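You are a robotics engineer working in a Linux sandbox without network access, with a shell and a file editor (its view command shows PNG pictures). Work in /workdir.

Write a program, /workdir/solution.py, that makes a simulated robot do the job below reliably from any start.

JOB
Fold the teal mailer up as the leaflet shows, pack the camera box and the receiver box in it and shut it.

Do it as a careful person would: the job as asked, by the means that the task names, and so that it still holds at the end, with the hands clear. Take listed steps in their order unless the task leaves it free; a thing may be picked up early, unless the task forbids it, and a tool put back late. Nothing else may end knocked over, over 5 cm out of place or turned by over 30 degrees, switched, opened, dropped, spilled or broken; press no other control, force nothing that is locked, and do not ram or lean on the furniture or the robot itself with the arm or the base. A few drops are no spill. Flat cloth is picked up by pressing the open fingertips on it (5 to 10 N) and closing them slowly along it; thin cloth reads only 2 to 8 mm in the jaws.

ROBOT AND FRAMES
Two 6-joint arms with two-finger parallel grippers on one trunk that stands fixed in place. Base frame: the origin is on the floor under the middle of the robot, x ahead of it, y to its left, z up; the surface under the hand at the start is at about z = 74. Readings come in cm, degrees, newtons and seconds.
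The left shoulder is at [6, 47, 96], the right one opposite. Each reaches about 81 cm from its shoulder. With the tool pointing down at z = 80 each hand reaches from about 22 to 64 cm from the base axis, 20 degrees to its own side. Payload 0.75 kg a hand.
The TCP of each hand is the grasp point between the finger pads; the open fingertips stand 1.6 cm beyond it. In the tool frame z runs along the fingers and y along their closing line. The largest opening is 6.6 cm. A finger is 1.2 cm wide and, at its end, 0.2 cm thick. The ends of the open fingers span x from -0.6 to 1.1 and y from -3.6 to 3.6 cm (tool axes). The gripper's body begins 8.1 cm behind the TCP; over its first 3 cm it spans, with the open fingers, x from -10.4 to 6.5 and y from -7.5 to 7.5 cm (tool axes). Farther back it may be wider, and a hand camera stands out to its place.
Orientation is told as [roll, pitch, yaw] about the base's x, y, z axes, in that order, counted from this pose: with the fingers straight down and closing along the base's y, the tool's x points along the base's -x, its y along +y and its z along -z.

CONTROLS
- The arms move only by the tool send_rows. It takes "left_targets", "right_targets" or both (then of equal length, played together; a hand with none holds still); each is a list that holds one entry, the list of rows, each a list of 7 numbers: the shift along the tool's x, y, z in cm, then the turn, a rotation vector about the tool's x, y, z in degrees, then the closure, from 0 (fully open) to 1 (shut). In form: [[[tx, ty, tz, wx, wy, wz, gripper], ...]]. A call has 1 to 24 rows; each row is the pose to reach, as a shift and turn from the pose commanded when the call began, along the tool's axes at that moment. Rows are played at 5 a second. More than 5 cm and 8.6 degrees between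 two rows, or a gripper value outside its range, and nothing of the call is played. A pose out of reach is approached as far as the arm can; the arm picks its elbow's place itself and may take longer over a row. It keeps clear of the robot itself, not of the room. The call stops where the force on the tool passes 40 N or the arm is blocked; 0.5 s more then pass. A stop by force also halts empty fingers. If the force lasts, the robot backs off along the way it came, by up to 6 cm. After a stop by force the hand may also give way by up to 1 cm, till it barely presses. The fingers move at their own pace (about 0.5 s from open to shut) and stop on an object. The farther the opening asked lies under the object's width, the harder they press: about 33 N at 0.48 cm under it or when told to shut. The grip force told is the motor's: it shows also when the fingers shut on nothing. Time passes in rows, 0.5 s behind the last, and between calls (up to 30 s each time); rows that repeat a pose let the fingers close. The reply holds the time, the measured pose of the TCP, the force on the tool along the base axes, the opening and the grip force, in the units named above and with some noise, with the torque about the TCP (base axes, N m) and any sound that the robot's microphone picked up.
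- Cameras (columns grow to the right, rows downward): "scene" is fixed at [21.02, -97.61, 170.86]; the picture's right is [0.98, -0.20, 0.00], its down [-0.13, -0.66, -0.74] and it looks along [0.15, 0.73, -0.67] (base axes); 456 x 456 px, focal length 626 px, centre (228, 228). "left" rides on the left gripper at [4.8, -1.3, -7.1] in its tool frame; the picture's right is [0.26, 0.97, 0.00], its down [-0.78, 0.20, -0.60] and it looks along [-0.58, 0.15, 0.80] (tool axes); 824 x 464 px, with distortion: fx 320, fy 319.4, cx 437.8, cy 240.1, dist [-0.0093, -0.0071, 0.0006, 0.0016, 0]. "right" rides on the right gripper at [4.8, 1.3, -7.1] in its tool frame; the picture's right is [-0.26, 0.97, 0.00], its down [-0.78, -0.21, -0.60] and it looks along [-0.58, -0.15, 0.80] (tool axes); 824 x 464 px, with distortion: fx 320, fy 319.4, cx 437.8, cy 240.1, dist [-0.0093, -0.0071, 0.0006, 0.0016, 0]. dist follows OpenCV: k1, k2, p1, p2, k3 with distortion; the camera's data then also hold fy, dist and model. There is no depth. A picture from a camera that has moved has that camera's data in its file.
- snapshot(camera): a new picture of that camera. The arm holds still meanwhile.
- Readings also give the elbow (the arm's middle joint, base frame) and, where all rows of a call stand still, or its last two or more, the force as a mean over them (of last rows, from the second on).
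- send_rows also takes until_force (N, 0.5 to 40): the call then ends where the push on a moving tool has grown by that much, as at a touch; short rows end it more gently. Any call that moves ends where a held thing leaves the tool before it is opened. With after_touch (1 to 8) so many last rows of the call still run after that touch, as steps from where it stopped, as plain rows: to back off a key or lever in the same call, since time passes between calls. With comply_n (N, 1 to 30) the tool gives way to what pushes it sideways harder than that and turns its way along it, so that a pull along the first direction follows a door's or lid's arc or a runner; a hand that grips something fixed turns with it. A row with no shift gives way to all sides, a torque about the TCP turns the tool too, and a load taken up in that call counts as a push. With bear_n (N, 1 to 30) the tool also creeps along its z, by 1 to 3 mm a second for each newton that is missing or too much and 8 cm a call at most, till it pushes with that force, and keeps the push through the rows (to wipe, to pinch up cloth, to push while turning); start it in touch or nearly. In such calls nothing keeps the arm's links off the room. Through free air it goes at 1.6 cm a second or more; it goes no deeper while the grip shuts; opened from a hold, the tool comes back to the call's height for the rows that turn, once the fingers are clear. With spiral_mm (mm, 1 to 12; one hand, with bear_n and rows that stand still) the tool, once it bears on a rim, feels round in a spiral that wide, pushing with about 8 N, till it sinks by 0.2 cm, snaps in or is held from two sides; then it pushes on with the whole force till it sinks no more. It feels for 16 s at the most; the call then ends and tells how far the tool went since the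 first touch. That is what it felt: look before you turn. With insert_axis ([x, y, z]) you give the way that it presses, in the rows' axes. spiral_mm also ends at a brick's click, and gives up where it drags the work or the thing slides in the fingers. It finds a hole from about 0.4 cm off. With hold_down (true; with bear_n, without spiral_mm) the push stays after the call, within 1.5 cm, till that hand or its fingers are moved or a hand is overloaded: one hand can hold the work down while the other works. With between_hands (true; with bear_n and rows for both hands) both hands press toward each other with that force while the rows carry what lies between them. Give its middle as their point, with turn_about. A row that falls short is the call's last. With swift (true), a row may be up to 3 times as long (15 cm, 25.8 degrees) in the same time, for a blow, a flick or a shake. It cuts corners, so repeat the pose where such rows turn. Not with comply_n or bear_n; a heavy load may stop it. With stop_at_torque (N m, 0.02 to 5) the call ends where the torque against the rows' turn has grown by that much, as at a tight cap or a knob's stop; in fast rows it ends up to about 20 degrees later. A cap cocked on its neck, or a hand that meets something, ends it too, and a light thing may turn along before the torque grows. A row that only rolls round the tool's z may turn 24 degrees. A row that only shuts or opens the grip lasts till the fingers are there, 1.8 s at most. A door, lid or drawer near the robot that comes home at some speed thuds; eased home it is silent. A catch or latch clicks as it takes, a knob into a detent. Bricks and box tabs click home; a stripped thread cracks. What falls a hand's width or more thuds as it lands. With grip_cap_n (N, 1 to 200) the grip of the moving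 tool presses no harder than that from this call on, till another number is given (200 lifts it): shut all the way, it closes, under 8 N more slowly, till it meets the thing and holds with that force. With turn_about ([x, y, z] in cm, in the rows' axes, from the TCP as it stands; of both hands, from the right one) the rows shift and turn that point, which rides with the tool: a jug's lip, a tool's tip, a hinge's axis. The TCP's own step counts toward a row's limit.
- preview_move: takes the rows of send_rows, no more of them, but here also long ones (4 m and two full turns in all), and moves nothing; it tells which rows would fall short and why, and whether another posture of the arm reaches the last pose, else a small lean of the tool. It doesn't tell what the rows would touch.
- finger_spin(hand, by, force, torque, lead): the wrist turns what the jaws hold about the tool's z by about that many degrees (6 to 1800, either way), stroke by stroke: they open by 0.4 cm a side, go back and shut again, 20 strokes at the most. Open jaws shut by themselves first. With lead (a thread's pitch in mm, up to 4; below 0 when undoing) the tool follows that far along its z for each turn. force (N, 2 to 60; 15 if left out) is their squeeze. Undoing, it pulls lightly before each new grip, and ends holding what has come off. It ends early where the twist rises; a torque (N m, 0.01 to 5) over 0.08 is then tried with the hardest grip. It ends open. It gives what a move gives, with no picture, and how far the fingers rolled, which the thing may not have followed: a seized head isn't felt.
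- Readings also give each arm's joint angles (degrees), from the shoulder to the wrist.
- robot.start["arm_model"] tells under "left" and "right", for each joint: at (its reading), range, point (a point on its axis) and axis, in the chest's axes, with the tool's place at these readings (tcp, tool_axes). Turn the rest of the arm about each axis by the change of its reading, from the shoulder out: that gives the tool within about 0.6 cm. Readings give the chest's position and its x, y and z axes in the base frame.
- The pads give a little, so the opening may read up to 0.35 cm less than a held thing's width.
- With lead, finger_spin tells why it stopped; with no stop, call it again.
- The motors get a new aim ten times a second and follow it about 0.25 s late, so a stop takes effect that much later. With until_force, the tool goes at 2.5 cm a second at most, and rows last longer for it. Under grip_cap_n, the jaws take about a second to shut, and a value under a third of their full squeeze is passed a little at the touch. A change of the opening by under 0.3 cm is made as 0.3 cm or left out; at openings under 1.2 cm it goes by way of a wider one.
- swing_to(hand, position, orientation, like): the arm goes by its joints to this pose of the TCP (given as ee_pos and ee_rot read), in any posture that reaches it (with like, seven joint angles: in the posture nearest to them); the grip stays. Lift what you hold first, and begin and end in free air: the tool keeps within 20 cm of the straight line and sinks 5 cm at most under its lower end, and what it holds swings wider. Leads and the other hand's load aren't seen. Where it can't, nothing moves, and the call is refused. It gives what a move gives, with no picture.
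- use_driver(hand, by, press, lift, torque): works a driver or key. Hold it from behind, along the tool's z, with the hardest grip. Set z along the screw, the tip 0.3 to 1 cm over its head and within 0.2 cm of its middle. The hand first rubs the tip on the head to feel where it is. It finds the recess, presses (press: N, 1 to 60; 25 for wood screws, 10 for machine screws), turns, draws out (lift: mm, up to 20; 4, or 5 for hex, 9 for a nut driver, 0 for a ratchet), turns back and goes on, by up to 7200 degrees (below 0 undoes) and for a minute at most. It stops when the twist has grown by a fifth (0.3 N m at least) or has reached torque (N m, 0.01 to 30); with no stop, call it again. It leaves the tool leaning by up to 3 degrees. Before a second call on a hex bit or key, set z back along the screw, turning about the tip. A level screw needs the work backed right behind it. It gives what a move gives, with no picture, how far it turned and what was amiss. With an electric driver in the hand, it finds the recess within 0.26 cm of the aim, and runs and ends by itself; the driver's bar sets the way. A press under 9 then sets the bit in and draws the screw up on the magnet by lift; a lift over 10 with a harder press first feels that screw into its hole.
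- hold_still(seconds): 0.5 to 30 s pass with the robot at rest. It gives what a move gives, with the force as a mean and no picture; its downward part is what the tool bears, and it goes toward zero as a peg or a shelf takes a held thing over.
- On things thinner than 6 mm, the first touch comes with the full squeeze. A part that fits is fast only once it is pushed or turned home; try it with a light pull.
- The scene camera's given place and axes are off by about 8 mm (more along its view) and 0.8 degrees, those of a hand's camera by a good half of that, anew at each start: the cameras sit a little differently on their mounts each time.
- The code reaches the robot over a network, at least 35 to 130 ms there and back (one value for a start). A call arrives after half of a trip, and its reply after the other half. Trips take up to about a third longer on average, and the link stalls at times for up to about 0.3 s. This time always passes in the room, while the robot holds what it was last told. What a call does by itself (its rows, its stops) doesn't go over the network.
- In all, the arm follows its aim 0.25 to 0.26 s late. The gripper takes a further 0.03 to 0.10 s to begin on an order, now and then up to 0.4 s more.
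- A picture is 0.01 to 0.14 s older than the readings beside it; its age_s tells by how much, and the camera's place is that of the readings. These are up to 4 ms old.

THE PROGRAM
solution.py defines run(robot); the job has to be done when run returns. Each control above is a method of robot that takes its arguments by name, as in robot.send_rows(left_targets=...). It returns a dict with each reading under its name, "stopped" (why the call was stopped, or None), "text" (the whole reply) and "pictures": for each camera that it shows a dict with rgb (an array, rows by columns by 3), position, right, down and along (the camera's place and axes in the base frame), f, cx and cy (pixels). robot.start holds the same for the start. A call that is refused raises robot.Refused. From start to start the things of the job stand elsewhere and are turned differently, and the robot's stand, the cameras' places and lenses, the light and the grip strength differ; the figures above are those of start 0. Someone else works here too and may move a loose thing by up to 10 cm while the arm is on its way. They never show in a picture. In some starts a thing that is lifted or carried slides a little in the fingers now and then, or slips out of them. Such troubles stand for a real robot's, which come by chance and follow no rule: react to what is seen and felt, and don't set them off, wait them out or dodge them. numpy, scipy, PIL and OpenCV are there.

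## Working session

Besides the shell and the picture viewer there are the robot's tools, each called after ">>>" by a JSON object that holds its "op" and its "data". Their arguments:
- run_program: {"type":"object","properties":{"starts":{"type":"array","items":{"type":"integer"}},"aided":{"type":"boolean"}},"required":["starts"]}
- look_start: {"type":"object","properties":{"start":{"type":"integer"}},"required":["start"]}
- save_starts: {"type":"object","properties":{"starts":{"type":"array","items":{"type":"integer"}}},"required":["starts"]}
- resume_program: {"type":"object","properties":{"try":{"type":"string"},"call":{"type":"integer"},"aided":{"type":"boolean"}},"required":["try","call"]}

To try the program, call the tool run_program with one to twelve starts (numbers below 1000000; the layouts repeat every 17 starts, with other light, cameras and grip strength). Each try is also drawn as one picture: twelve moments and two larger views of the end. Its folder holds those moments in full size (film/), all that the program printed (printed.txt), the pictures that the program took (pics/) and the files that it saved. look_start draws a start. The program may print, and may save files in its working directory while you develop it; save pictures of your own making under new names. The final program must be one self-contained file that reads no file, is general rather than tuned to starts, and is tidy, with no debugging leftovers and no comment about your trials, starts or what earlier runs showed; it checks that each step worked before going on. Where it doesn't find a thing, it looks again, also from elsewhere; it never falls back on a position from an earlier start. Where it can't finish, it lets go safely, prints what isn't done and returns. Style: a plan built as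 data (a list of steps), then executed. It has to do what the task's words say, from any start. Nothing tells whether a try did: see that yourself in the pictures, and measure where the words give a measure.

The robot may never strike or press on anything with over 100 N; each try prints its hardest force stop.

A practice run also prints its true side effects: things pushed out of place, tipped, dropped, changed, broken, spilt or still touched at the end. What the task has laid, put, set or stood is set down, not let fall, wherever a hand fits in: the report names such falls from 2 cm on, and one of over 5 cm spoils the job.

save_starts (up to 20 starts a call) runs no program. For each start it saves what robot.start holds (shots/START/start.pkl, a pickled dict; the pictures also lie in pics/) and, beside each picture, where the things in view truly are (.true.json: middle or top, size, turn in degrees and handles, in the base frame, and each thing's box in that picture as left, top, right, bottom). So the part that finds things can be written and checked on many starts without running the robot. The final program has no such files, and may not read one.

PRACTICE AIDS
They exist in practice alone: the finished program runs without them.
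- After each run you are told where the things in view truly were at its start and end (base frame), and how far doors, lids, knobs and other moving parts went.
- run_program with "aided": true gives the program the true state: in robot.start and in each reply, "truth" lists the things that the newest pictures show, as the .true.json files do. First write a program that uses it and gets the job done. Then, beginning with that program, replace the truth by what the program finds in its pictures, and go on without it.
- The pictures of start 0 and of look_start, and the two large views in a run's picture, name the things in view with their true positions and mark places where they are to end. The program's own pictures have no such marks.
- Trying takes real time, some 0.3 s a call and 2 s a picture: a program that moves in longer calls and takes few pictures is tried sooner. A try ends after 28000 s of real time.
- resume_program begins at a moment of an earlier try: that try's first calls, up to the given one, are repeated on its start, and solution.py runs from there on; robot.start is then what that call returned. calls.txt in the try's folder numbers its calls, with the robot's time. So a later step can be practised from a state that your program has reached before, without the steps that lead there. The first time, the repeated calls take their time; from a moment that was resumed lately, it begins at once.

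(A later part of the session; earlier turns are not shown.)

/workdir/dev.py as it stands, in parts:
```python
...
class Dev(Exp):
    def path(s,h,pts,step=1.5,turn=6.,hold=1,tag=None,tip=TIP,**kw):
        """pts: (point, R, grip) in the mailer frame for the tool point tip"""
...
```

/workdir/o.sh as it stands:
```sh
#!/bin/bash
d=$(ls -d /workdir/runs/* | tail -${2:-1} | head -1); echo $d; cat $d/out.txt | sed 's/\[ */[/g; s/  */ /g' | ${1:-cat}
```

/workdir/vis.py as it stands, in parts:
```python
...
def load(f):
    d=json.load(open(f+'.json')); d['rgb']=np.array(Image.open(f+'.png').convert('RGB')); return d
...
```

>>> {"op": "resume_program", "data": {"try": "082_start6", "call": 285, "aided": true}}

```text
start 6: the program ran to its end; ended at 723 s after 58 calls; force stops 0; side effects: none; picture: runs/084_start6/film.png
truly, at the start (base frame, cm): teal mailer middle [33.6, 1.6, 74.1], turned -104.0 degrees; camera box middle [30.4, 32.8, 75.0], turned 107.0 degrees; teal mailer inside top [34.0, 1.5, 74.3], turned -104.0 degrees; receiver box middle [32.2, -37.0, 74.9], turned 0.0 degrees; teal mailer right wall top middle [29.7, -13.9, 74.1], turned to 0.0 degrees (shut 90.0, open 0.0); teal mailer right outer wall middle [30.5, -10.5, 74.1], turned to -0.0 degrees (shut 90.0, open 0.0); teal mailer right inner wall middle [28.8, -17.2, 74.1], turned to 0.0 degrees (shut 90.0, open 0.0); teal mailer right back ear middle [39.2, -11.7, 74.1], turned to 0.0 degrees (shut 90.0, open 0.0); teal mailer right front ear middle [22.4, -7.4, 74.1], turned to -0.0 degrees (shut 90.0, open 0.0); teal mailer left outer wall middle [36.7, 13.7, 74.1], turned to -0.0 degrees (shut 90.0, open 0.0); teal mailer left front ear middle [28.0,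 14.9, 74.1], turned to -0.0 degrees (shut 90.0, open 0.0); teal mailer left wall top middle [37.5, 17.1, 74.1], turned to 0.0 degrees (shut 90.0, open 0.0); teal mailer right lid wing middle [48.0, -12.9, 74.1], turned to 0.0 degrees (shut 90.0, open 0.0); teal mailer back wall middle [42.1, -0.6, 74.1], turned to -0.0 degrees (shut 90.0, open 0.0); teal mailer left inner wall middle [38.4, 20.4, 74.1], turned to 0.0 degrees (shut 90.0, open 0.0); teal mailer front wall middle [25.1, 3.8, 74.1], turned to 0.0 degrees (shut 90.0, open 0.0)
truly, at the end (base frame, cm): teal mailer middle [36.6, 1.0, 74.1], turned -80.0 degrees; camera box middle [30.4, 32.8, 75.0], turned 107.0 degrees; teal mailer inside top [37.0, 1.1, 74.3], turned -80.0 degrees; receiver box middle [32.2, -37.0, 74.9], turned 0.0 degrees; teal mailer left lid wing middle [40.5, 12.4, 86.0], turned to 0.0 degrees (shut 90.0, open 0.0); teal mailer tuck flap middle [42.5, 2.1, 94.2], turned to -0.0 degrees (shut 90.0, open 0.0); teal mailer right lid wing middle [44.3, -8.3, 86.0], turned to 0.1 degrees (shut 90.0, open 0.0); teal mailer left wall top middle [35.0, 9.9, 80.4], turned to 93.5 degrees (shut 90.0, open 0.0); teal mailer right wall top middle [38.2, -7.8, 80.4], turned to 93.8 degrees (shut 90.0, open 0.0); teal mailer lid middle [42.4, 2.1, 85.9], turned to -0.5 degrees (shut 90.0, open 0.0); teal mailer left outer wall middle [34.9, 10.2, 77.3], turned to 89.6 degrees (shut 90.0, open 0.0); teal mailer left inner wall middle [35.0, 9.5, 77.3], turned to 85.9 degrees (shut 90.0, open 0.0); teal mailer right front ear middle [35.1, -8.4, 77.2], turned to 89.5 degrees (shut 90.0, open 0.0); teal mailer right outer wall middle [38.3, -8.2, 77.3], turned to 89.6 degrees (shut 90.0, open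 0.0); teal mailer right inner wall middle [38.1, -7.5, 77.3], turned to 85.6 degrees (shut 90.0, open 0.0); teal mailer right back ear middle [41.3, -7.3, 77.2], turned to 89.5 degrees (shut 90.0, open 0.0)
truly, parts that move: teal mailer right wall top turns from 90 (shut) to 0 (open) degrees: 0 at the start, -0.3 to 98.3 on the way, 93.8 at the end; teal mailer right outer wall turns from 90 (shut) to 0 (open) degrees: -0 at the start, -0 to 90.4 on the way, 89.6 at the end; teal mailer right inner wall turns from 90 (shut) to 0 (open) degrees: 0 at the start, 0 to 106.7 on the way, 85.6 at the end; teal mailer right back ear turns from 90 (shut) to 0 (open) degrees: 0 at the start, 0 to 90 on the way, 89.5 at the end; teal mailer right front ear turns from 90 (shut) to 0 (open) degrees: -0 at the start, -0 to 90.1 on the way, 89.5 at the end; teal mailer left outer wall turns from 90 (shut) to 0 (open) degrees: -0 at the start, -0 to 89.6 on the way, 89.6 at the end; teal mailer left front ear turns from 90 (shut) to 0 (open) degrees: -0 at the start, -0 to 89.5 on the way, 89.5 at the end; teal mailer left wall top turns from 90 (shut) to 0 (open) degrees: 0 at the start, 0 to 93.8 on the way, 93.5 at the end
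```

```bash
cd /workdir && ./o.sh | sed 's/ [LR][FB]e=[0-9]*//g'
```

```text
/workdir/runs/084_start6
296 at r tip[-1.6 22.5 0.1] e[-0. 0. 0.] F[-4 16 2] w6.61/1 M=(37.3,0.9,74.1,0.0,0)
297 arc r tip[-1.6 21.5 3.6] e[-0.1 0.3 -0.4] F[2 8 -2] w6.61/0 Rt=15 Ri=18 M=(37.3,1.0,74.1,-1.0,0)
304 off r tip[-1.6 21.6 3. ] e[-0.1 0.1 -0. ] F[-1 -1 -5] w6.58/0 Rt=0 Ri=2 M=(37.3,0.9,74.1,-1.0,0)
305 under r tip[-0.8 22.5 0.1] e[0.8 1.1 -0. ] F[-5 14 18] w6.54/0 
306 lift r tip[-1. 20.6 0.1] e[0.5 0.8 -0.1] F[-3 5 4] w6.61/0 Rt=5 Ro=1 Ri=8
307 lift r tip[-1.7 19.7 2.1] e[-0.1 0.3 -0.3] F[4 -3 -6] w6.61/0 Rt=7 Ro=9 Ri=10 M=(37.2,0.9,74.1,-1.0,0)
308 lift r tip[-2.8 18.5 4.3] e[-0.1 0.2 -0.3] F[6 -1 -6] w6.61/1 Rt=8 Ro=20 M=(37.3,0.9,74.1,-1.0,0)
309 bend r tip[-3.5 17. 6.3] e[-0. -0.1 -0. ] F[5 -2 -6] w6.61/0 Ro=34
310 bend r tip[-3.8 14.6 7.5] e[-0. 0. -0.2] F[1 2 -6] w6.61/0 Rt=7 Ro=52 Ri=9
311 bend r tip[-4.1 11.4 8.4] e[-0.4 -0.2 0. ] F[-3 5 2] w6.61/1 Rt=6 Ro=75 Ri=8
312 bend r tip[-4.1 9.1 8.2] e[-0.3 0.1 -0.2] F[-3 6 2] w6.61/0 Rt=9 Ro=90
313 bend r tip[-3.8 8.6 7.8] e[-0.1 0.3 -0.4] F[-3 9 7] w6.58/0 Rt=26 Ri=12
314 bend r tip[-3.8 8.1 7.3] e[-0. 0.3 -0.5] F[-3 7 6] w6.54/0 Rt=59
315 bend r tip[-3.8 7.5 7. ] e[-0. 0.3 -0.5] F[-3 6 5] w6.54/0 Rt=72
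316 bend r tip[-3.7 6.8 6.8] e[0.1 0.4 -0.5] F[-2 3 5] w6.54/0 Rt=80 Ri=11
317 shut r tip[-4.1 6.6 6.8] e[-0.3 0.2 -0.4] F[1 -1 6] w0.00/19 Rt=83 Ro=83 Ri=12
MARK bent-1 call 317 t=676 Lo=90 Lt=94 Li=86 Ro=83 Rt=83 Ri=12 F=88 B=88
319 over l tip[-0.8 -3.7 5.3] e[-0.4 0. 0.2] F[-1 -2 4] w0.00/22 Rt=92 Ro=85 Ri=17
320 left r tip[-3.8 15.4 10.1] e[-0. 0. -0.2] F[4 -3 -5] w0.00/19 Ro=86 Ri=18
326 back r tip[-1.1 9.1 6. ] e[0.1 0.3 -0.2] F[-3 4 4] w4.58/0 Ri=19 M=(37.4,1.0,74.1,0.0,0)
327 push l tip[0.1 -5.6 2. ] e[-0.1 0.3 -0.1] F[-4 7 4] w0.00/22 Rt=98 Ro=89 Ri=48 M=(37.8,1.0,74.1,2.0,0)
328 home l tip[0.2 -7.2 2.1] e[-0.1 -0.2 0.5] F[-2 7 4] w0.00/22 Ri=63 M=(37.9,1.0,74.1,5.0,0)
329 home l tip[0.6 -7.6 2.3] e[0.3 0.1 0.8] F[-6 20 8] w0.00/21 Rt=94 Ro=90 Ri=67 Lid=0 M=(38.0,0.7,74.1,6.0,0)
330 home l tip[0.4 -8.7 2.7] e[0.1 -0.5 1.2] F[-3 17 3] w0.00/22 Rt=73 Ri=107 M=(37.8,1.0,74.2,5.0,0)
331 home l tip[0.4 -8.8 2.6] e[0.1 -0.3 1.1] F[-7 25 4] w0.00/22 Rt=76 Ri=104 M=(37.8,0.9,74.1,5.0,0)
 NOTE 332 heard : click, click
332 press r tip[-1.4 8.8 5.4] e[-0.1 -0. -0.4] F[-3 7 5] w4.62/1 Rt=80 Ri=101 B=89 F=89 M=(37.7,0.9,74.1,4.0,0)
333 press r tip[-1.3 8.6 5.1] e[-0.1 -0.2 -0.3] F[-2 7 14] w4.76/6 Rt=84 Ri=96 M=(37.5,1.0,74.1,6.0,0)
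334 press r tip[-1.4 8.5 4.9] e[-0.2 -0.3 -0.3] F[3 4 18] w4.79/6 Rt=94 Ri=86 M=(37.2,1.1,74.2,7.0,0)
335 press r tip[-1.4 8.5 4.8] e[-0.2 -0.3 -0.3] F[3 3 22] w4.83/8 Rt=95
337 off Rt=94 M=(36.6,1.0,74.1,10.0,0)
339 clear 
343 look [36. 1. 10.3] d [-0.6 -0. 0.3] n 376 F=89/89 B=89/89/90/90 Lo=93/90 Lt=90/94 Li=90/86/90/90 Ro=89/90 Rt=90/94 Ri=90/86 0.3s
MARK wall-1 call 343 t=0 Lo=90 Lt=94 Li=86 Ro=90 Rt=94 Ri=86 F=89 B=89
```

```bash
cd /workdir
cp src/e_fold.py old/e_fold_084.py; cat src/b_model.py; ls runs/084_start6/pics; python3 -c "
import json;d=json.load(open('shots/6/pics/000_scene.true.json')) if __import__('os').path.exists('shots/6/pics/000_scene.true.json') else None
print(__import__('os').listdir('shots/6'), __import__('os').listdir('shots/6/pics'))"
```

```text
# ------------------------------------------------------------------------------ the mailer

CARD = 0.3


def arc(x, y, radius, start, end, count):
    return [(x + radius * cos(a), y + radius * sin(a)) for a in np.linspace(start, end, count)]


def mirrored(half):
    return half + [(x, -y) for x, y in reversed(half)]


# A panel of the flat blank: its parent, a point on its crease, the crease's axis, its outline.
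Panel = namedtuple("Panel", "parent pivot axis outline")


def blank_panels():
    panels = {
        "floor": Panel(None, (0, 0), EZ, mirrored([(-5.65, 9.33), (5.65, 9.33)])),
        "front": Panel("floor", (-5.65, 0), EY,
                       mirrored(arc(-11.9, 0, 1, 15, 90, 4) + [(-11.9, 8.97), (-5.65, 8.97)])),
        "back": Panel("floor", (5.65, 0), -EY, mirrored([(5.65, 8.97), (11.95, 8.97)])),
        "lid": Panel("back", (11.95, 0), -EY, mirrored([(11.95, 8.2), (23.0, 8.2)])),
        "tuck": Panel("lid", (23.0, 0), -EY, mirrored([(23.0, 7.7)] + arc(26.55, 5.7, 2, 90, 0, 4))),
    }
    ear = [(5.97, 8.97), (6.03, 13.6), (6.3, 14.15), (10.25, 14.15), (11.55, 11.7), (11.7, 8.97)]
    wing = [(12.1, 8.2), (12.6, 9.75), (13.55, 11.15), (15.05, 12.5), (16.8, 13.55), (20.4, 13.55), (22.15, 8.2)]
    for side in (LEFT, RIGHT):
        for name, parent, crease, outline in (
                ("front ear", "front", 9.0, [(-x, y) for x, y in ear]),
                ("back ear", "back", 9.0, ear),
                ("wing", "lid", 8.17, wing),
                ("outer", "floor", 9.33, [(-5.8, 9.33), (-5.8, 15.63), (5.8, 15.63), (5.8, 9.33)]),
                ("top", ("outer", side), 15.63, [(-5.33, 15.63), (-5.33, 16.3), (5.33, 16.3), (5.33, 15.63)]),
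                ("inner", ("top", side), 16.3, [(-5.33, 16.3), (-5.13, 22.43), (5.13, 22.43), (5.33, 16.3)])):
            panels[name, side] = Panel(parent, (0, side * crease), side * EX, [(x, side * y) for x, y in outline])
    return panels


PANELS = blank_panels()


class Mailer:
    """Where the mailer lies (x, y, yaw) and how far each panel is folded."""

    def __init__(self, place, folds=None):
        self.place = np.array(place, float)
        self.folds = {name: 0.0 for name in PANELS} if folds is None else dict(folds)

    @property
    def axes(self):
        return rz(self.place[2])

    def to_base(self, points):
        return np.asarray(points, float) @ self.axes.T + vec(*self.place[:2], TABLE)

    def from_base(self, points):
        return (np.asarray(points, float) - vec(*self.place[:2], TABLE)) @ self.axes

    def frames(self):
        """For each panel, the turn and shift that take the flat blank's points to the base frame."""
        frames = {None: (self.axes, vec(*self.place[:2], TABLE))}
        for name, panel in PANELS.items():
            axes, origin = frames[panel.parent]
            pivot, index = vec(*panel.pivot, CARD / 2), int(np.abs(panel.axis).argmax())
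            folded = axes @ axis_turn(index, panel.axis[index] * self.folds[name])
            frames[name] = folded, origin + (axes - folded) @ pivot
        return frames


def edge_samples(outline, step=0.6, margin=0.3):
    """Points along an outline, and the outward normal at each."""
    corners = np.array(outline, float)
    following = np.roll(corners, -1, 0)
    sense = np.sign((corners[:, 0] * following[:, 1] - corners[:, 1] * following[:, 0]).sum())
    points, normals = [], []
    for a, b in zip(corners, following):
        length = np.linalg.norm(b - a)
        count = int((length - 2 * margin) / step + 1) if length > 2 * margin else 0
        along = (b - a) / length
        for k in range(count):
            points.append((a + b) / 2 + along * step * (k - (count - 1) / 2))
            normals.append(sense * vec(along[1], -along[0]))
    return np.array(points), np.array(normals)


def all_edges():
    """Samples of all panels' outlines: the panel of each, its point and its normal in the flat blank."""
    samples = [edge_samples(panel.outline) for panel in PANELS.values()]
    owners = np.concatenate([[index] * len(points) for index, (points, _) in enumerate(samples)])
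    return (owners, *(np.pad(np.concatenate(part), ((0, 0), (0, 1))) for part in zip(*samples)))


def panel_map():
    """The flat blank as a raster of millimetres that holds each panel's number, from 1 on."""
    raster = np.zeros((601, 601), np.uint8)
    for index, panel in enumerate(PANELS.values()):
        cv2.fillPoly(raster, [np.round(10 * np.array(panel.outline)[:, ::-1] + 300).astype(np.int32)], index + 1)
    return raster


EDGE_OWNER, EDGE_POINT, EDGE_NORMAL = all_edges()
PANEL_MAP = panel_map()
336_right.json
336_right.png
396_left.json
396_left.png
397_right.json
397_right.png
['start.pkl', 'pics'] ['000_scene.png', '000_left.json', '000_left.png', '000_scene.json', '000_scene.true.json', '000_right.true.json', '000_right.png', '000_left.true.json', '000_right.json']
```

```bash
cd /workdir && cat src/c_vision.py
```

```text
# ------------------------------------------------------------------------------------ vision

class View:
    """A picture, what its colours say, and where its camera is."""

    def __init__(self, picture, arm=None):
        self.lens = (picture["f"], picture.get("fy", picture["f"]), picture["cx"] - 0.5, picture["cy"] - 0.5)
        self.distortion = picture.get("dist", np.zeros(5))
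        self.origin = np.array(picture["position"], float)
        self.axes = np.array([picture["right"], picture["down"], picture["along"]], float).T
        if arm:
            axes = self.axes @ arm.mount[1].T
            self.joints = arm.invert(self.origin - axes @ arm.mount[0], axes)
            self.origin, self.axes = arm.camera_pose(self.joints)
        self.rgb = cv2.GaussianBlur(np.asarray(picture["rgb"], np.float32), (0, 0), 0.7)
        red, green, blue = cv2.split(self.rgb)
        self.light = self.rgb.mean(2)
        self.tint = green - red
        teal = (self.tint > 0.3 * self.light) & (self.tint > 14) & (blue - red > 0.5 * self.tint) & (blue < 1.35 * green)
        plain = (self.tint < 0.15 * self.light) & (self.light > 85)
        self.evidence = teal.astype(np.float32) - plain

    def project(self, points, pose=None):
        origin, axes = pose or (self.origin, self.axes)
        local = (np.asarray(points, float) - origin) @ axes
        depth = np.maximum(local[..., 2], 1e-3)
        x, y = local[..., 0] / depth, local[..., 1] / depth
        k1, k2, p1, p2, k3 = self.distortion
        r = np.minimum(x * x + y * y, 4)
        gain = 1 + k1 * r + k2 * r ** 2 + k3 * r ** 3
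        x, y = (x * gain + 2 * p1 * x * y + p2 * (r + 2 * x * x), y * gain + p1 * (r + 2 * y * y) + 2 * p2 * x * y)
        fx, fy, cx, cy = self.lens
        return np.stack([fx * x + cx, fy * y + cy], -1)

    def rays(self, pixels, pose=None):
        fx, fy, cx, cy = self.lens
        flat = cv2.undistortPoints(np.array(pixels, float).reshape(-1, 1, 2), np.array([[fx, 0, cx], [0, fy, cy], [0, 0, 1]]),
                                   np.array(self.distortion, float))[:, 0]
        return np.c_[flat, np.ones(len(flat))] @ (pose[1] if pose else self.axes).T

    def moved(self, error):
        """The camera's pose after a shift and a turn in its own axes."""
        return self.origin + self.axes @ error[:3], self.axes @ turn(error[3:])


def sample(image, pixels):
    pixels = np.clip(pixels, -9999, 9999).astype(np.float32)
    return cv2.remap(image, pixels[..., 0], pixels[..., 1], cv2.INTER_LINEAR)


def stack_frames(mailer):
    frames = mailer.frames()
    return np.array([frames[name][0] for name in PANELS]), np.array([frames[name][1] for name in PANELS])


def place_points(mailer, owners, points):
    axes, origins = stack_frames(mailer)
    return np.einsum("nij,nj->ni", axes[owners], points) + origins[owners]


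def covered(mailer, origin, rays):
    """Which rays from `origin` meet the mailer."""
    turns, origins = stack_frames(mailer)
    starts = np.einsum("pi,pij->pj", origin - origins, turns) - CARD / 2 * EZ
    ways = rays @ turns
    depth = -starts[:, None, 2] / (ways[..., 2] + 1e-9)
    cells = np.clip(10 * (starts[:, None, :2] + depth[..., None] * ways[..., :2]) + 300.5, 0, 600).astype(int)
    return ((PANEL_MAP[cells[..., 0], cells[..., 1]] == np.arange(1, len(turns) + 1)[:, None]) & (depth > 0)).any(0)


# Edge samples of the mailer matched in a picture: their panels, their points in the flat blank,
# the pixels where they were found and the edges' normals there.
Matches = namedtuple("Matches", "owners points pixels normals")


def match_outline(view, mailer, reach, pose=None):
    """Look for the step from teal to table within `reach` pixels of each edge of the silhouette."""
    origin, axes = pose or (view.origin, view.axes)
    turns, origins = stack_frames(mailer)
    inside_seen = ((origin - origins) * turns[:, :, 2]).sum(1) > CARD / 2
    flat = EDGE_POINT + np.outer(inside_seen[EDGE_OWNER] * CARD, EZ)
    points, outward, along = (place_points(mailer, EDGE_OWNER, flat + 0.05 * step)
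                              for step in (0, EDGE_NORMAL, np.cross(EDGE_NORMAL, EZ)))
    pixels = view.project(points, pose)
    normals = (view.project(along, pose) - pixels)[:, ::-1] * vec(-1, 1)
    normals /= np.linalg.norm(normals, axis=1)[:, None] + 1e-9
    normals *= np.sign(((view.project(outward, pose) - pixels) * normals).sum(1))[:, None]
    steps = np.arange(-reach - 5, reach + 5.1, 0.5)
    lines = pixels[:, None] + normals[:, None] * steps[None, :, None]
    tint, evidence = sample(view.tint, lines), sample(view.evidence, lines)
    drop = tint[:, 8:-12] - tint[:, 12:-8]
    score = np.where((evidence[:, 4:-16] > 0.5) & (evidence[:, 20:] < -0.5), drop, 0)
    rows = np.arange(len(points))
    best = np.argmax(score * np.exp(-0.5 * (steps[10:-10] / reach) ** 2), 1).clip(1, drop.shape[1] - 2)
    a, b, c = drop[rows, best - 1], drop[rows, best], drop[rows, best + 1]
    found = steps[10:-10][best] + 0.5 * np.clip(0.5 * (a - c) / np.minimum(a - 2 * b + c, -1e-3), -1, 1)
    depth = (points - origin) @ axes[:, 2]
    good = (score[rows, best] > 6) & (depth > 2)
    for gap in (0.3, 0.6):
        probes = pixels + normals * (gap * view.lens[0] / np.maximum(depth, 2))[:, None]
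        good &= ~covered(mailer, origin, view.rays(np.clip(probes, -200, 1200), pose))
    return Matches(EDGE_OWNER[good], flat[good], (pixels + normals * found[:, None])[good], normals[good])


def misfit(view, matches, points, pose=None):
    """How many pixels each matched edge lies from where `points` would show."""
    return ((view.project(points, pose) - matches.pixels) * matches.normals).sum(1)


def find_blank(view, centre=(36, 0, 0), shift=24, yaw=90, cell=0.5):
    """The best place of the flat blank near `centre`, and the share of its area that confirms it."""
    half = 32
    span = np.arange(-shift - half, shift + half + cell / 2, cell)
    x, y = np.meshgrid(centre[0] + span, centre[1] + span, indexing="ij")
    grid = np.stack([x, y, np.full_like(x, TABLE + CARD)], -1)
    ground = sample(view.evidence, view.project(grid)) * ((grid - view.origin) @ view.axes[:, 2] > 2)
    size, best = int(2 * half / cell) + 1, (-np.inf, None)
    for angle in centre[2] + np.arange(-yaw, yaw + 1, 2):
        shape = np.zeros((size, size), np.uint8)
        for panel in PANELS.values():
            corners = (np.array(panel.outline) @ rz(angle)[:2, :2].T + half)[:, ::-1] / cell
            cv2.fillPoly(shape, [np.round(corners * 16).astype(np.int32)], 1, shift=4)
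        rim = cv2.dilate(shape, np.ones((9, 9), np.uint8)) - shape
        scores = cv2.matchTemplate(ground.astype(np.float32), shape.astype(np.float32) - rim, cv2.TM_CCORR)
        i, j = np.unravel_index(scores.argmax(), scores.shape)
        if scores[i, j] / (shape.sum() + rim.sum()) > best[0]:
            best = (scores[i, j] / (shape.sum() + rim.sum()),
                    vec(centre[0] - shift + i * cell, centre[1] - shift + j * cell, angle))
    return best[1], best[0]


def locate_camera(view, mailer, start=np.zeros(6), reaches=(24, 12, 6, 3, 3)):
    """The correction of the camera's pose that fits the mailer's outline, and the matches."""
    error = start
    for reach in reaches:
        matches = match_outline(view, mailer, reach, view.moved(error))
        points = place_points(mailer, matches.owners, matches.points)
        if len(points) < 25:
            return None, None
        error, _ = robust_fit(lambda e: misfit(view, matches, points, view.moved(e)),
                              error, start, [2] * 3 + [3] * 3, reach / 3)
    if np.median(np.abs(misfit(view, matches, points, view.moved(error)))) > 0.8:
        return None, None
    return error, matches


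def track(views, mailer, unsure=(), steps=(2, 1, 0.5)):
    """Fit the mailer's place and folds to the views.  `unsure` maps panels to the angles worth trying.

    Returns the fitted mailer and the number of edge samples that confirm it."""
    grids = []
    for view in views:
        pixels = np.stack(np.meshgrid(*(np.arange(4, size, 8) for size in view.tint.shape[::-1])), -1).reshape(-1, 2)
        weights = view.evidence[pixels[:, 1], pixels[:, 0]]
        grids.append((view.origin, view.rays(pixels[weights != 0]), weights[weights != 0]))

    def state(x):
        return Mailer(x[:3], zip(PANELS, x[3:]))

    def overlap(x):
        return sum(weights @ covered(state(x), origin, rays) for origin, rays, weights in grids)

    x, units = np.r_[mailer.place, list(mailer.folds.values())], np.eye(3 + len(PANELS))
    slots = {name: 3 + index for index, name in enumerate(PANELS)}
    for step in steps:
        for name in unsure:
            tries = unsure[name] if step == steps[0] else x[slots[name]] + step * np.arange(-6, 7, 3)
            x = max((x + (angle - x[slots[name]]) * units[slots[name]] for angle in tries), key=overlap)
        best, moves = overlap(x), np.r_[units[:3], -units[:3]] * step * np.r_[1, 1, 3, np.zeros(len(PANELS))]
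        for _ in range(12):
            gain, move = max(((overlap(x + move) - best, move) for move in moves), key=lambda pair: pair[0])
            if gain <= 2:
                break
            x, best = x + move, best + gain
    mean = x
    spread = [1, 1, 3] + [5 if name in unsure or mailer.folds[name] else 0.1 for name in PANELS]
    for reach in (10, 5, 3):
        found = [(view, match_outline(view, state(x), reach)) for view in views]

        def residuals(x):
            return np.concatenate([misfit(view, matches, place_points(state(x), matches.owners, matches.points))
                                   for view, matches in found])

        x, _ = robust_fit(residuals, x, mean, spread, reach / 3, rounds=2)
    x[3:] *= np.array(spread[3:]) > 1
    return state(x), int((np.abs(residuals(x)) < 2).sum())


def fingertip_pixels(views, mount):
    """The two fingertips' corners in pictures of one open hand, whose camera is at `mount`."""
    light = np.percentile([view.rgb.max(2) for view in views], 80, axis=0)
    middle, far = views[0].project([TIP, 100 * EZ], mount)
    dark = ndimage.binary_opening(light < 0.35 * np.median(light[:100]) + 30)
    labels, _ = ndimage.label(dark)
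    fingers = np.argwhere(np.isin(labels, labels[-2:][dark[-2:]]))[:, ::-1].astype(float)
    across = (fingers - middle) @ vec(far[1] - middle[1], middle[0] - far[0])
    tips = []
    for half in (fingers[across > 0], fingers[across < 0]):
        distance = np.linalg.norm(half - far, axis=1)
        tips.append(half[distance < distance.min() + 1].mean(0))
    return np.array(tips)


FINGER_CORNERS = np.array([[0.68, -3.33, 1.55], [0.68, 3.33, 1.55]])


def calibrate(shots, mailer):
    """Fit the arms' joint offsets, their cameras' mounts and the blank's place to pictures of it.

    `shots` lists (view, matches) for each arm.  Returns the typical misfit in pixels."""
    tips = {arm: fingertip_pixels([view for view, _ in own], arm.mount) for arm, own in shots.items()}

    def residuals(x):
        mailer.place, result = x[:3], []
        for (arm, own), values in zip(shots.items(), x[3:].reshape(2, 18)):
            arm.offsets, arm.shift, arm.tool_shift, arm.camera_error = np.split(values, [6, 9, 12])
            result.append((own[0][0].project(FINGER_CORNERS, arm.true_mount()) - tips[arm]).ravel())
            result += [misfit(view, matches, mailer.to_base(matches.points), arm.camera_pose(view.joints)) / 3
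                       for view, matches in own if matches is not None]
        return np.concatenate(result)

    mean = np.r_[mailer.place, np.zeros(36)]
    spread = [3, 3, 5] + 2 * ([1, 1, 1, 2.5, 2.5, 2.5] + [0.3] * 3 + [0.1] * 3 + [0.7] * 3 + [0.5] * 3)
    x = mean
    for scale in (20, 5, 1.5, 0.7):
        x, _ = robust_fit(residuals, x, mean, spread, scale, rounds=2)
    return 3 * np.median(np.abs(residuals(x)))
```

```bash
cd /workdir && cat mont.py; python3 - <<'E'
import json,cv2,numpy as np
T=[]
for s in range(17):
    im=cv2.imread(f'shots/{s}/pics/000_scene.png'); d=json.load(open(f'shots/{s}/pics/000_scene.true.json'))
    things=d if isinstance(d,list) else d.get('things',d)
    if s==0: print([ (t['name'],{k:v for k,v in t.items() if k!='name'}) for t in things if 'box' in t['name']])
    row=[]
    for n in ('camera box','receiver box'):
        t=[t for t in things if t['name']==n]
        if not t: row.append(np.zeros((140,140,3),np.uint8)); print(s,n,'hidden'); continue
        t=t[0]; b=[v for k,v in t.items() if 'box' in k or 'px' in k][0]; cx,cy=int((b[0]+b[2])/2),int((b[1]+b[3])/2)
        p=cv2.copyMakeBorder(im,40,40,40,40,0)[cy+5:cy+75,cx+5:cx+75]; row.append(cv2.resize(p,(140,140),interpolation=cv2.INTER_CUBIC))
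        print(s,n[0],t['centre'][:2],t['yaw'],end=' | ')
    T.append(np.vstack(row))
T.append(T[0]*0)
cv2.imwrite('/tmp/m.png',np.vstack([np.hstack(T[:9]),np.hstack(T[9:])]))
E
```

```text
#!/usr/bin/env python3
"""mont.py out cols scale files... (file:x0,y0,x1,y1 crops)"""
import sys
from PIL import Image, ImageDraw
out,cols,sc=sys.argv[1],int(sys.argv[2]),float(sys.argv[3])
ims=[]
for f in sys.argv[4:]:
    crop=None
    if ':' in f: f,c=f.split(':'); crop=tuple(map(int,c.split(',')))
    im=Image.open(f).convert('RGB')
    if crop: im=im.crop(crop)
    im=im.resize((int(im.width*sc),int(im.height*sc)),Image.LANCZOS)
    ImageDraw.Draw(im).text((3,3),f.split('/')[-1][:-4],fill=(255,0,0))
    ims.append(im)
w=max(i.width for i in ims); h=max(i.height for i in ims)
M=Image.new('RGB',(w*cols,h*((len(ims)+cols-1)//cols)))
for k,i in enumerate(ims): M.paste(i,(w*(k%cols),h*(k//cols)))
M.save('/workdir/pics/'+out+'.png')
[('camera box', {'centre': [30.7, 27.0, 75.0], 'size': [5.8, 4.6, 2.0], 'yaw': -41.0, 'tilt': 0, 'foot_top_z': [74.0, 76.0], 'box': [143, 170, 173, 193]}), ('receiver box', {'centre': [35.9, -34.8, 74.9], 'size': [7.2, 4.2, 1.9], 'yaw': 179.0, 'tilt': 0, 'foot_top_z': [74.0, 75.9], 'box': [209, 370, 254, 402]})]
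0 c [30.7, 27.0] -41.0 | 0 r [35.9, -34.8] 179.0 | 1 c [30.3, 29.0] -140.0 | Traceback (most recent call last):
  File "<stdin>", line 11, in <module>
IndexError: list index out of range
```

View /tmp/m.png

```text
The path /tmp/m.png does not exist. Please provide a valid path.
```

```bash
cd /workdir && ls && wc -l src/*.py && cat src/a_base.py
```

```text
__pycache__
build.py
cl.py
dev.py
fake.py
harness.py
lg.py
lib.py
mont.py
o.sh
old
opt.py
pics
runs
shots
sim.py
solution.py
src
st3.py
start0
t1.py
t10.py
t11.py
t12.py
t13.py
t14.py
t15.py
t16.py
t17.py
t2.py
t3.py
t4.py
t5.py
t6.py
t7.py
t8.py
t9.py
vis.py
work.py
  294 src/a_base.py
  106 src/b_model.py
  229 src/c_vision.py
  103 src/d_job.py
  233 src/e_fold.py
  965 total
"""Fold the teal mailer, pack the camera box and the receiver box in it and shut it.

Lengths are in cm, angles in degrees, forces in newtons.  The mailer frame has its origin on the
table under the middle of the mailer's floor, X toward the lid, Y to the left and Z up.
"""
from collections import namedtuple

import cv2
import numpy as np
from scipy import ndimage
from scipy.spatial.transform import Rotation

TABLE = 74.0
LEFT, RIGHT = 1, -1
EX, EY, EZ = np.eye(3)


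class Trouble(Exception):
    """A move or a look did not go as planned."""


# ---------------------------------------------------------------------------------- geometry

def turn(vector):
    return Rotation.from_rotvec(vector, degrees=True).as_matrix()


def turn_vector(matrix):
    return Rotation.from_matrix(matrix).as_rotvec(degrees=True)


def axis_turn(axis, angle):
    c, s = np.cos(np.radians(angle)), np.sin(np.radians(angle))
    i, j = (axis + 1) % 3, (axis + 2) % 3
    matrix = np.eye(3)
    matrix[i, i], matrix[i, j], matrix[j, i], matrix[j, j] = c, -s, s, c
    return matrix


def rx(angle):
    return axis_turn(0, angle)


def ry(angle):
    return axis_turn(1, angle)


def rz(angle):
    return axis_turn(2, angle)


def cos(angle):
    return np.cos(np.radians(angle))


def sin(angle):
    return np.sin(np.radians(angle))


def bearing(vector):
    return np.degrees(np.arctan2(vector[1], vector[0]))


def wrap(angle, period=360):
    return (angle + period / 2) % period - period / 2


def vec(*values):
    return np.array(values, float)


def between(table, key):
    """The values of a table of {key: values}, interpolated at this key."""
    return np.array([np.interp(key, list(table), column) for column in zip(*table.values())])


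def robust_fit(residuals, x, mean, spread, scale, rounds=4):
    """Gauss-Newton with Cauchy weights and a Gaussian prior; returns the fit and its spread."""
    x, prior = np.array(x, float), np.diag(1 / np.asarray(spread, float) ** 2)
    for _ in range(rounds):
        r = residuals(x)
        jacobian = np.array([(residuals(x + d) - r) / 0.01 for d in 0.01 * np.eye(len(x))]).T
        weighted = jacobian / (scale ** 2 + r ** 2)[:, None]
        normal = weighted.T @ jacobian + prior
        x -= np.linalg.solve(normal, weighted.T @ r + prior @ (x - mean))
    return x, np.sqrt(np.diag(np.linalg.inv(normal)))


# -------------------------------------------------------------------------------------- arms

FINGERS_DOWN = np.diag([-1.0, 1.0, -1.0])
FLANGE = np.array([[0.0, 0.0, 1.0], [0.0, 1.0, 0.0], [-1.0, 0.0, 0.0]])
UPPER_ARM, ELBOW_OFFSET, FOREARM, HAND = 30.594, 11.31, 30.0, 20.0
JOINT_RANGE = np.array([[-175, 175], [-104, 70], [2, 178], [-175, 175], [-105, 126], [-175, 175]])
JOINT_STIFFNESS = vec(66, 210, 210, 40, 150, 10)      # N m per radian
OPEN = 6.6
TIP = vec(0.22, 0, 1.57)                              # between the fingertips, in the tool frame

# A goal for a hand: the tool's point `tip` goes to `point`, with these axes and this opening,
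# while the hand pushes with the force `push`.
Goal = namedtuple("Goal", "point axes opening tip push", defaults=(None, TIP, np.zeros(3)))


def tool(heading, lean=0, spin=0):
    """Tool axes with the fingers pointing `lean` off straight down, toward `heading`."""
    return rz(heading) @ ry(-lean) @ FINGERS_DOWN @ rz(spin)


class Arm:
    """Kinematics of one arm, with its calibration and a model of its soft, sticky joints."""

    def __init__(self, side, start):
        self.side, self.name = side, "left" if side == LEFT else "right"
        self.shoulder = np.array(start["chest position"], float) + vec(6, 47 * side, 0)
        axes = Rotation.from_euler("xyz", start[self.name + "_ee_rot"], degrees=True).as_matrix() @ FINGERS_DOWN
        camera = start["pictures"][self.name]
        self.mount = (axes.T @ np.subtract(camera["position"], start[self.name + "_ee_pos"]),
                      axes.T @ np.array([camera["right"], camera["down"], camera["along"]], float).T)
        self.offsets, self.shift, self.tool_shift = np.zeros(6), np.zeros(3), np.zeros(3)
        self.camera_error = np.zeros(6)
        self.trim, self.slack = np.zeros(6), np.zeros(6)
        self.opening, self.push = OPEN, np.zeros(3)
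        self.joints = self.rounding = self.width = self.grip = self.aim = self.command = None

    def chain(self, q):
        """Points on the six joint axes, their directions, and the pose of the tool."""
        waist = rz(-self.side * q[0])
        elbow = self.shoulder + waist @ ry(q[1] + ELBOW_OFFSET) @ EZ * UPPER_ARM
        forearm = waist @ ry(q[1] + q[2] - 90)
        wrist = elbow + forearm[:, 0] * FOREARM
        rolled = forearm @ rx(-self.side * q[3])
        axes = rolled @ ry(q[4]) @ rx(-self.side * q[5]) @ FLANGE
        points = np.array([self.shoulder, self.shoulder, elbow, wrist, wrist, wrist])
        directions = np.array([-self.side * EZ, waist[:, 1], waist[:, 1], -self.side * forearm[:, 0],
                               rolled[:, 1], -self.side * axes[:, 2]])
        return points, directions, (wrist + HAND * axes[:, 2], axes)

    def read_pose(self, q):
        """The tool's pose as the robot reckons it from its joints."""
        return self.chain(q)[2]

    def true_pose(self, q):
        point, axes = self.read_pose(q + self.offsets)
        return point + self.shift + axes @ self.tool_shift, axes

    def true_mount(self):
        return self.mount[0] + self.camera_error[:3], turn(self.camera_error[3:]) @ self.mount[1]

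    def camera_pose(self, q):
        (point, axes), (offset, facing) = self.true_pose(q), self.true_mount()
        return point + axes @ offset, axes @ facing

    def solve(self, point, axes):
        """The joint readings that truly put the tool at this pose."""
        return self.invert(point - self.shift - axes @ self.tool_shift, axes) - self.offsets

    def invert(self, point, axes):
        """The inverse of read_pose, for the posture with the elbow up and the wrist bent down."""
        reach = point - HAND * axes[:, 2] - self.shoulder
        length = np.linalg.norm(reach)
        if length > UPPER_ARM + FOREARM - 0.6:
            raise Trouble("a pose is out of the %s arm's reach" % self.name)
        lift = np.arccos((UPPER_ARM ** 2 + length ** 2 - FOREARM ** 2) / (2 * UPPER_ARM * length))
        bend = np.arccos((UPPER_ARM ** 2 + FOREARM ** 2 - length ** 2) / (2 * UPPER_ARM * FOREARM))
        q1 = np.degrees(np.arccos(reach[2] / length) - lift) - ELBOW_OFFSET
        q2 = 180 - np.degrees(bend) + ELBOW_OFFSET
        wrist = (rz(bearing(reach)) @ ry(q1 + q2 - 90)).T @ axes @ FLANGE.T
        u, v, w = Rotation.from_matrix(wrist).as_euler("XYX", degrees=True)
        return vec(-self.side * bearing(reach), q1, q2, -self.side * u, v, -self.side * w)

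    def command_for(self, q, push):
        """The pose to command so that the joints come to q against sag, friction and the push."""
        points, directions, (point, axes) = self.chain(q)
        lever = np.cross(point - 10 * axes[:, 2] - points, -EZ)
        weight = (lever * directions).sum(1)
        sag = vec(0, 0.025, 0.004, 0, 0, 0) * weight
        friction = vec(0.13, 0.08, 0.33, 0.17, 0.18, 0.05) + vec(0, 0.014, 0, 0, 0, 0) * abs(weight)
        torque = (np.cross(point + TIP[2] * axes[:, 2] - points, push) * directions).sum(1) / 100
        self.slack = np.clip(self.slack + (q - self.aim) / 0.15, -1, 1)
        self.aim, self.push = q, push
        lead = np.degrees(torque / JOINT_STIFFNESS) + friction * self.slack - sag + self.trim
        return self.read_pose(q + lead)

    def at(self, tip=TIP):
        """Where a point of the tool truly is."""
        point, axes = self.true_pose(self.joints)
        return point + self.rounding + axes @ tip

    def aimed(self, tip=TIP):
        """The goal that the hand was last sent to."""
        point, axes = self.true_pose(self.aim)
        return Goal(point + axes @ tip, axes, self.opening, tip, self.push)


class Body:
    """Both arms: turns goals in the base frame into rows and plays them."""
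    clicks = 0

    def __init__(self, robot):
        self.robot = robot
        self.arms = {side: Arm(side, robot.start) for side in (LEFT, RIGHT)}
        self.take(robot.start)
        self.restart()

    def take(self, reply):
        self.reply = reply
        self.clicks += str(reply.get("heard")).count("click")
        for arm in self.arms.values():
            arm.joints = np.delete(np.array(reply[arm.name + "_joint angles"], float), 2)
            arm.rounding = reply[arm.name + "_ee_pos"] - arm.read_pose(arm.joints)[0]
            arm.width, arm.grip = reply[arm.name + "_gripper_width"], reply[arm.name + "_finger_force"]

    def restart(self):
        """Go on from where the arms are, as the robot does after a stop."""
        for arm in self.arms.values():
            arm.aim, arm.push, arm.trim = arm.joints, np.zeros(3), np.zeros(6)
            arm.command = arm.read_pose(arm.joints)

    def anchor(self, arm):
        """Give the hand an absolute command, so that the commanded pose is known exactly."""
        arm.command = point, axes = arm.command_for(arm.aim, np.zeros(3))
        angles = Rotation.from_matrix(axes @ FINGERS_DOWN).as_euler("xyz", degrees=True)
        self.take(self.robot.swing_to(hand=arm.name, position=point.tolist(), orientation=angles.tolist(),
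                                      like=np.insert(arm.aim, 2, 0).tolist()))

    def play(self, paths, **options):
        """Play equally long lists of (joints, opening, push), one for each moving arm."""
        for first in range(0, len(next(iter(paths.values()))), 24):
            targets = {}
            for arm, path in paths.items():
                origin, axes = arm.command
                rows = []
                for q, arm.opening, push in path[first:first + 24]:
                    arm.command = arm.command_for(q, push)
                    rows.append([*(axes.T @ (arm.command[0] - origin)).tolist(),
                                 *turn_vector(axes.T @ arm.command[1]).tolist(),
                                 float(np.clip(1 - arm.opening / OPEN, 0, 1))])
                targets[arm.name + "_targets"] = [rows]
            self.take(self.robot.send_rows(**targets, **options))
            short = [key for key, value in self.reply.items() if "out of reach" in key and value]
            if self.reply["stopped"] or short:
                self.restart()
                raise Trouble("a move was cut short: %s" % (self.reply["stopped"] or short[0]))

    @staticmethod
    def trace(arm, goals, step, swing):
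        """Rows that lead the tool through the goals in straight lines."""
        q, opening, push, path = arm.aim, arm.opening, arm.push, []
        for goal in goals:
            point, axes = arm.true_pose(q)
            point = point + axes @ goal.tip
            twist = turn_vector(axes.T @ goal.axes)
            width = opening if goal.opening is None else goal.opening
            count = 1 + int(max(np.linalg.norm(goal.point - point) / step, np.linalg.norm(twist) / swing,
                                np.linalg.norm(goal.push - push) / 4) - 1e-3)
            for k in np.arange(1, count + 1) / count:
                turned = axes @ turn(k * twist)
                q = arm.solve(point + k * (goal.point - point) - turned @ goal.tip, turned)
                path.append((q, opening + k * (width - opening), push + k * (goal.push - push)))
            opening, push = width, goal.push
        return path

    def move(self, plans, step=2.0, swing=5.0, dwell=0, **options):
        """Lead each arm in `plans` through its list of goals."""
        paths = {arm: self.trace(arm, goals, step, swing) for arm, goals in plans.items()}
        count = max(map(len, paths.values())) + dwell
        self.play({arm: path + path[-1:] * (count - len(path)) for arm, path in paths.items()}, **options)

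    def sweep(self, targets, opening=None):
        """Take each arm to its target joints along a straight line in joint space."""
        def rows_needed(arm, q):
            poses = [arm.read_pose(arm.aim + k * (q - arm.aim)) for k in np.linspace(0, 1, 9)]
            return max(max(np.linalg.norm(b[0] - a[0]) / 3.2, np.linalg.norm(turn_vector(a[1].T @ b[1])) / 6.5)
                       for a, b in zip(poses, poses[1:])) * 8

        for arm in targets:
            arm.trim = np.zeros(6)
        count = 1 + int(max(rows_needed(arm, q) for arm, q in targets.items()))
        self.play({arm: [(arm.aim + k / count * (q - arm.aim), arm.opening if opening is None else opening,
                          np.zeros(3)) for k in range(1, count + 1)] for arm, q in targets.items()})

    def settle(self, *arms, within=0.12):
        """Trim away what is left between aim and reading; for hands in free air only."""
        for _ in range(3):
            off = [arm for arm in arms if np.linalg.norm(arm.at() - arm.aimed().point) > within]
            if not off:
                break
            for arm in off:
                lack = arm.aim - arm.joints
                way = np.where(np.abs(lack) > 0.08, np.sign(lack), arm.slack)
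                arm.trim, arm.slack = np.clip(arm.trim + 0.9 * lack * (way == arm.slack), -1, 1), way
            self.play({arm: [(arm.aim, arm.opening, arm.push)] for arm in off})
        for arm in arms:
            arm.trim = np.zeros(6)
```

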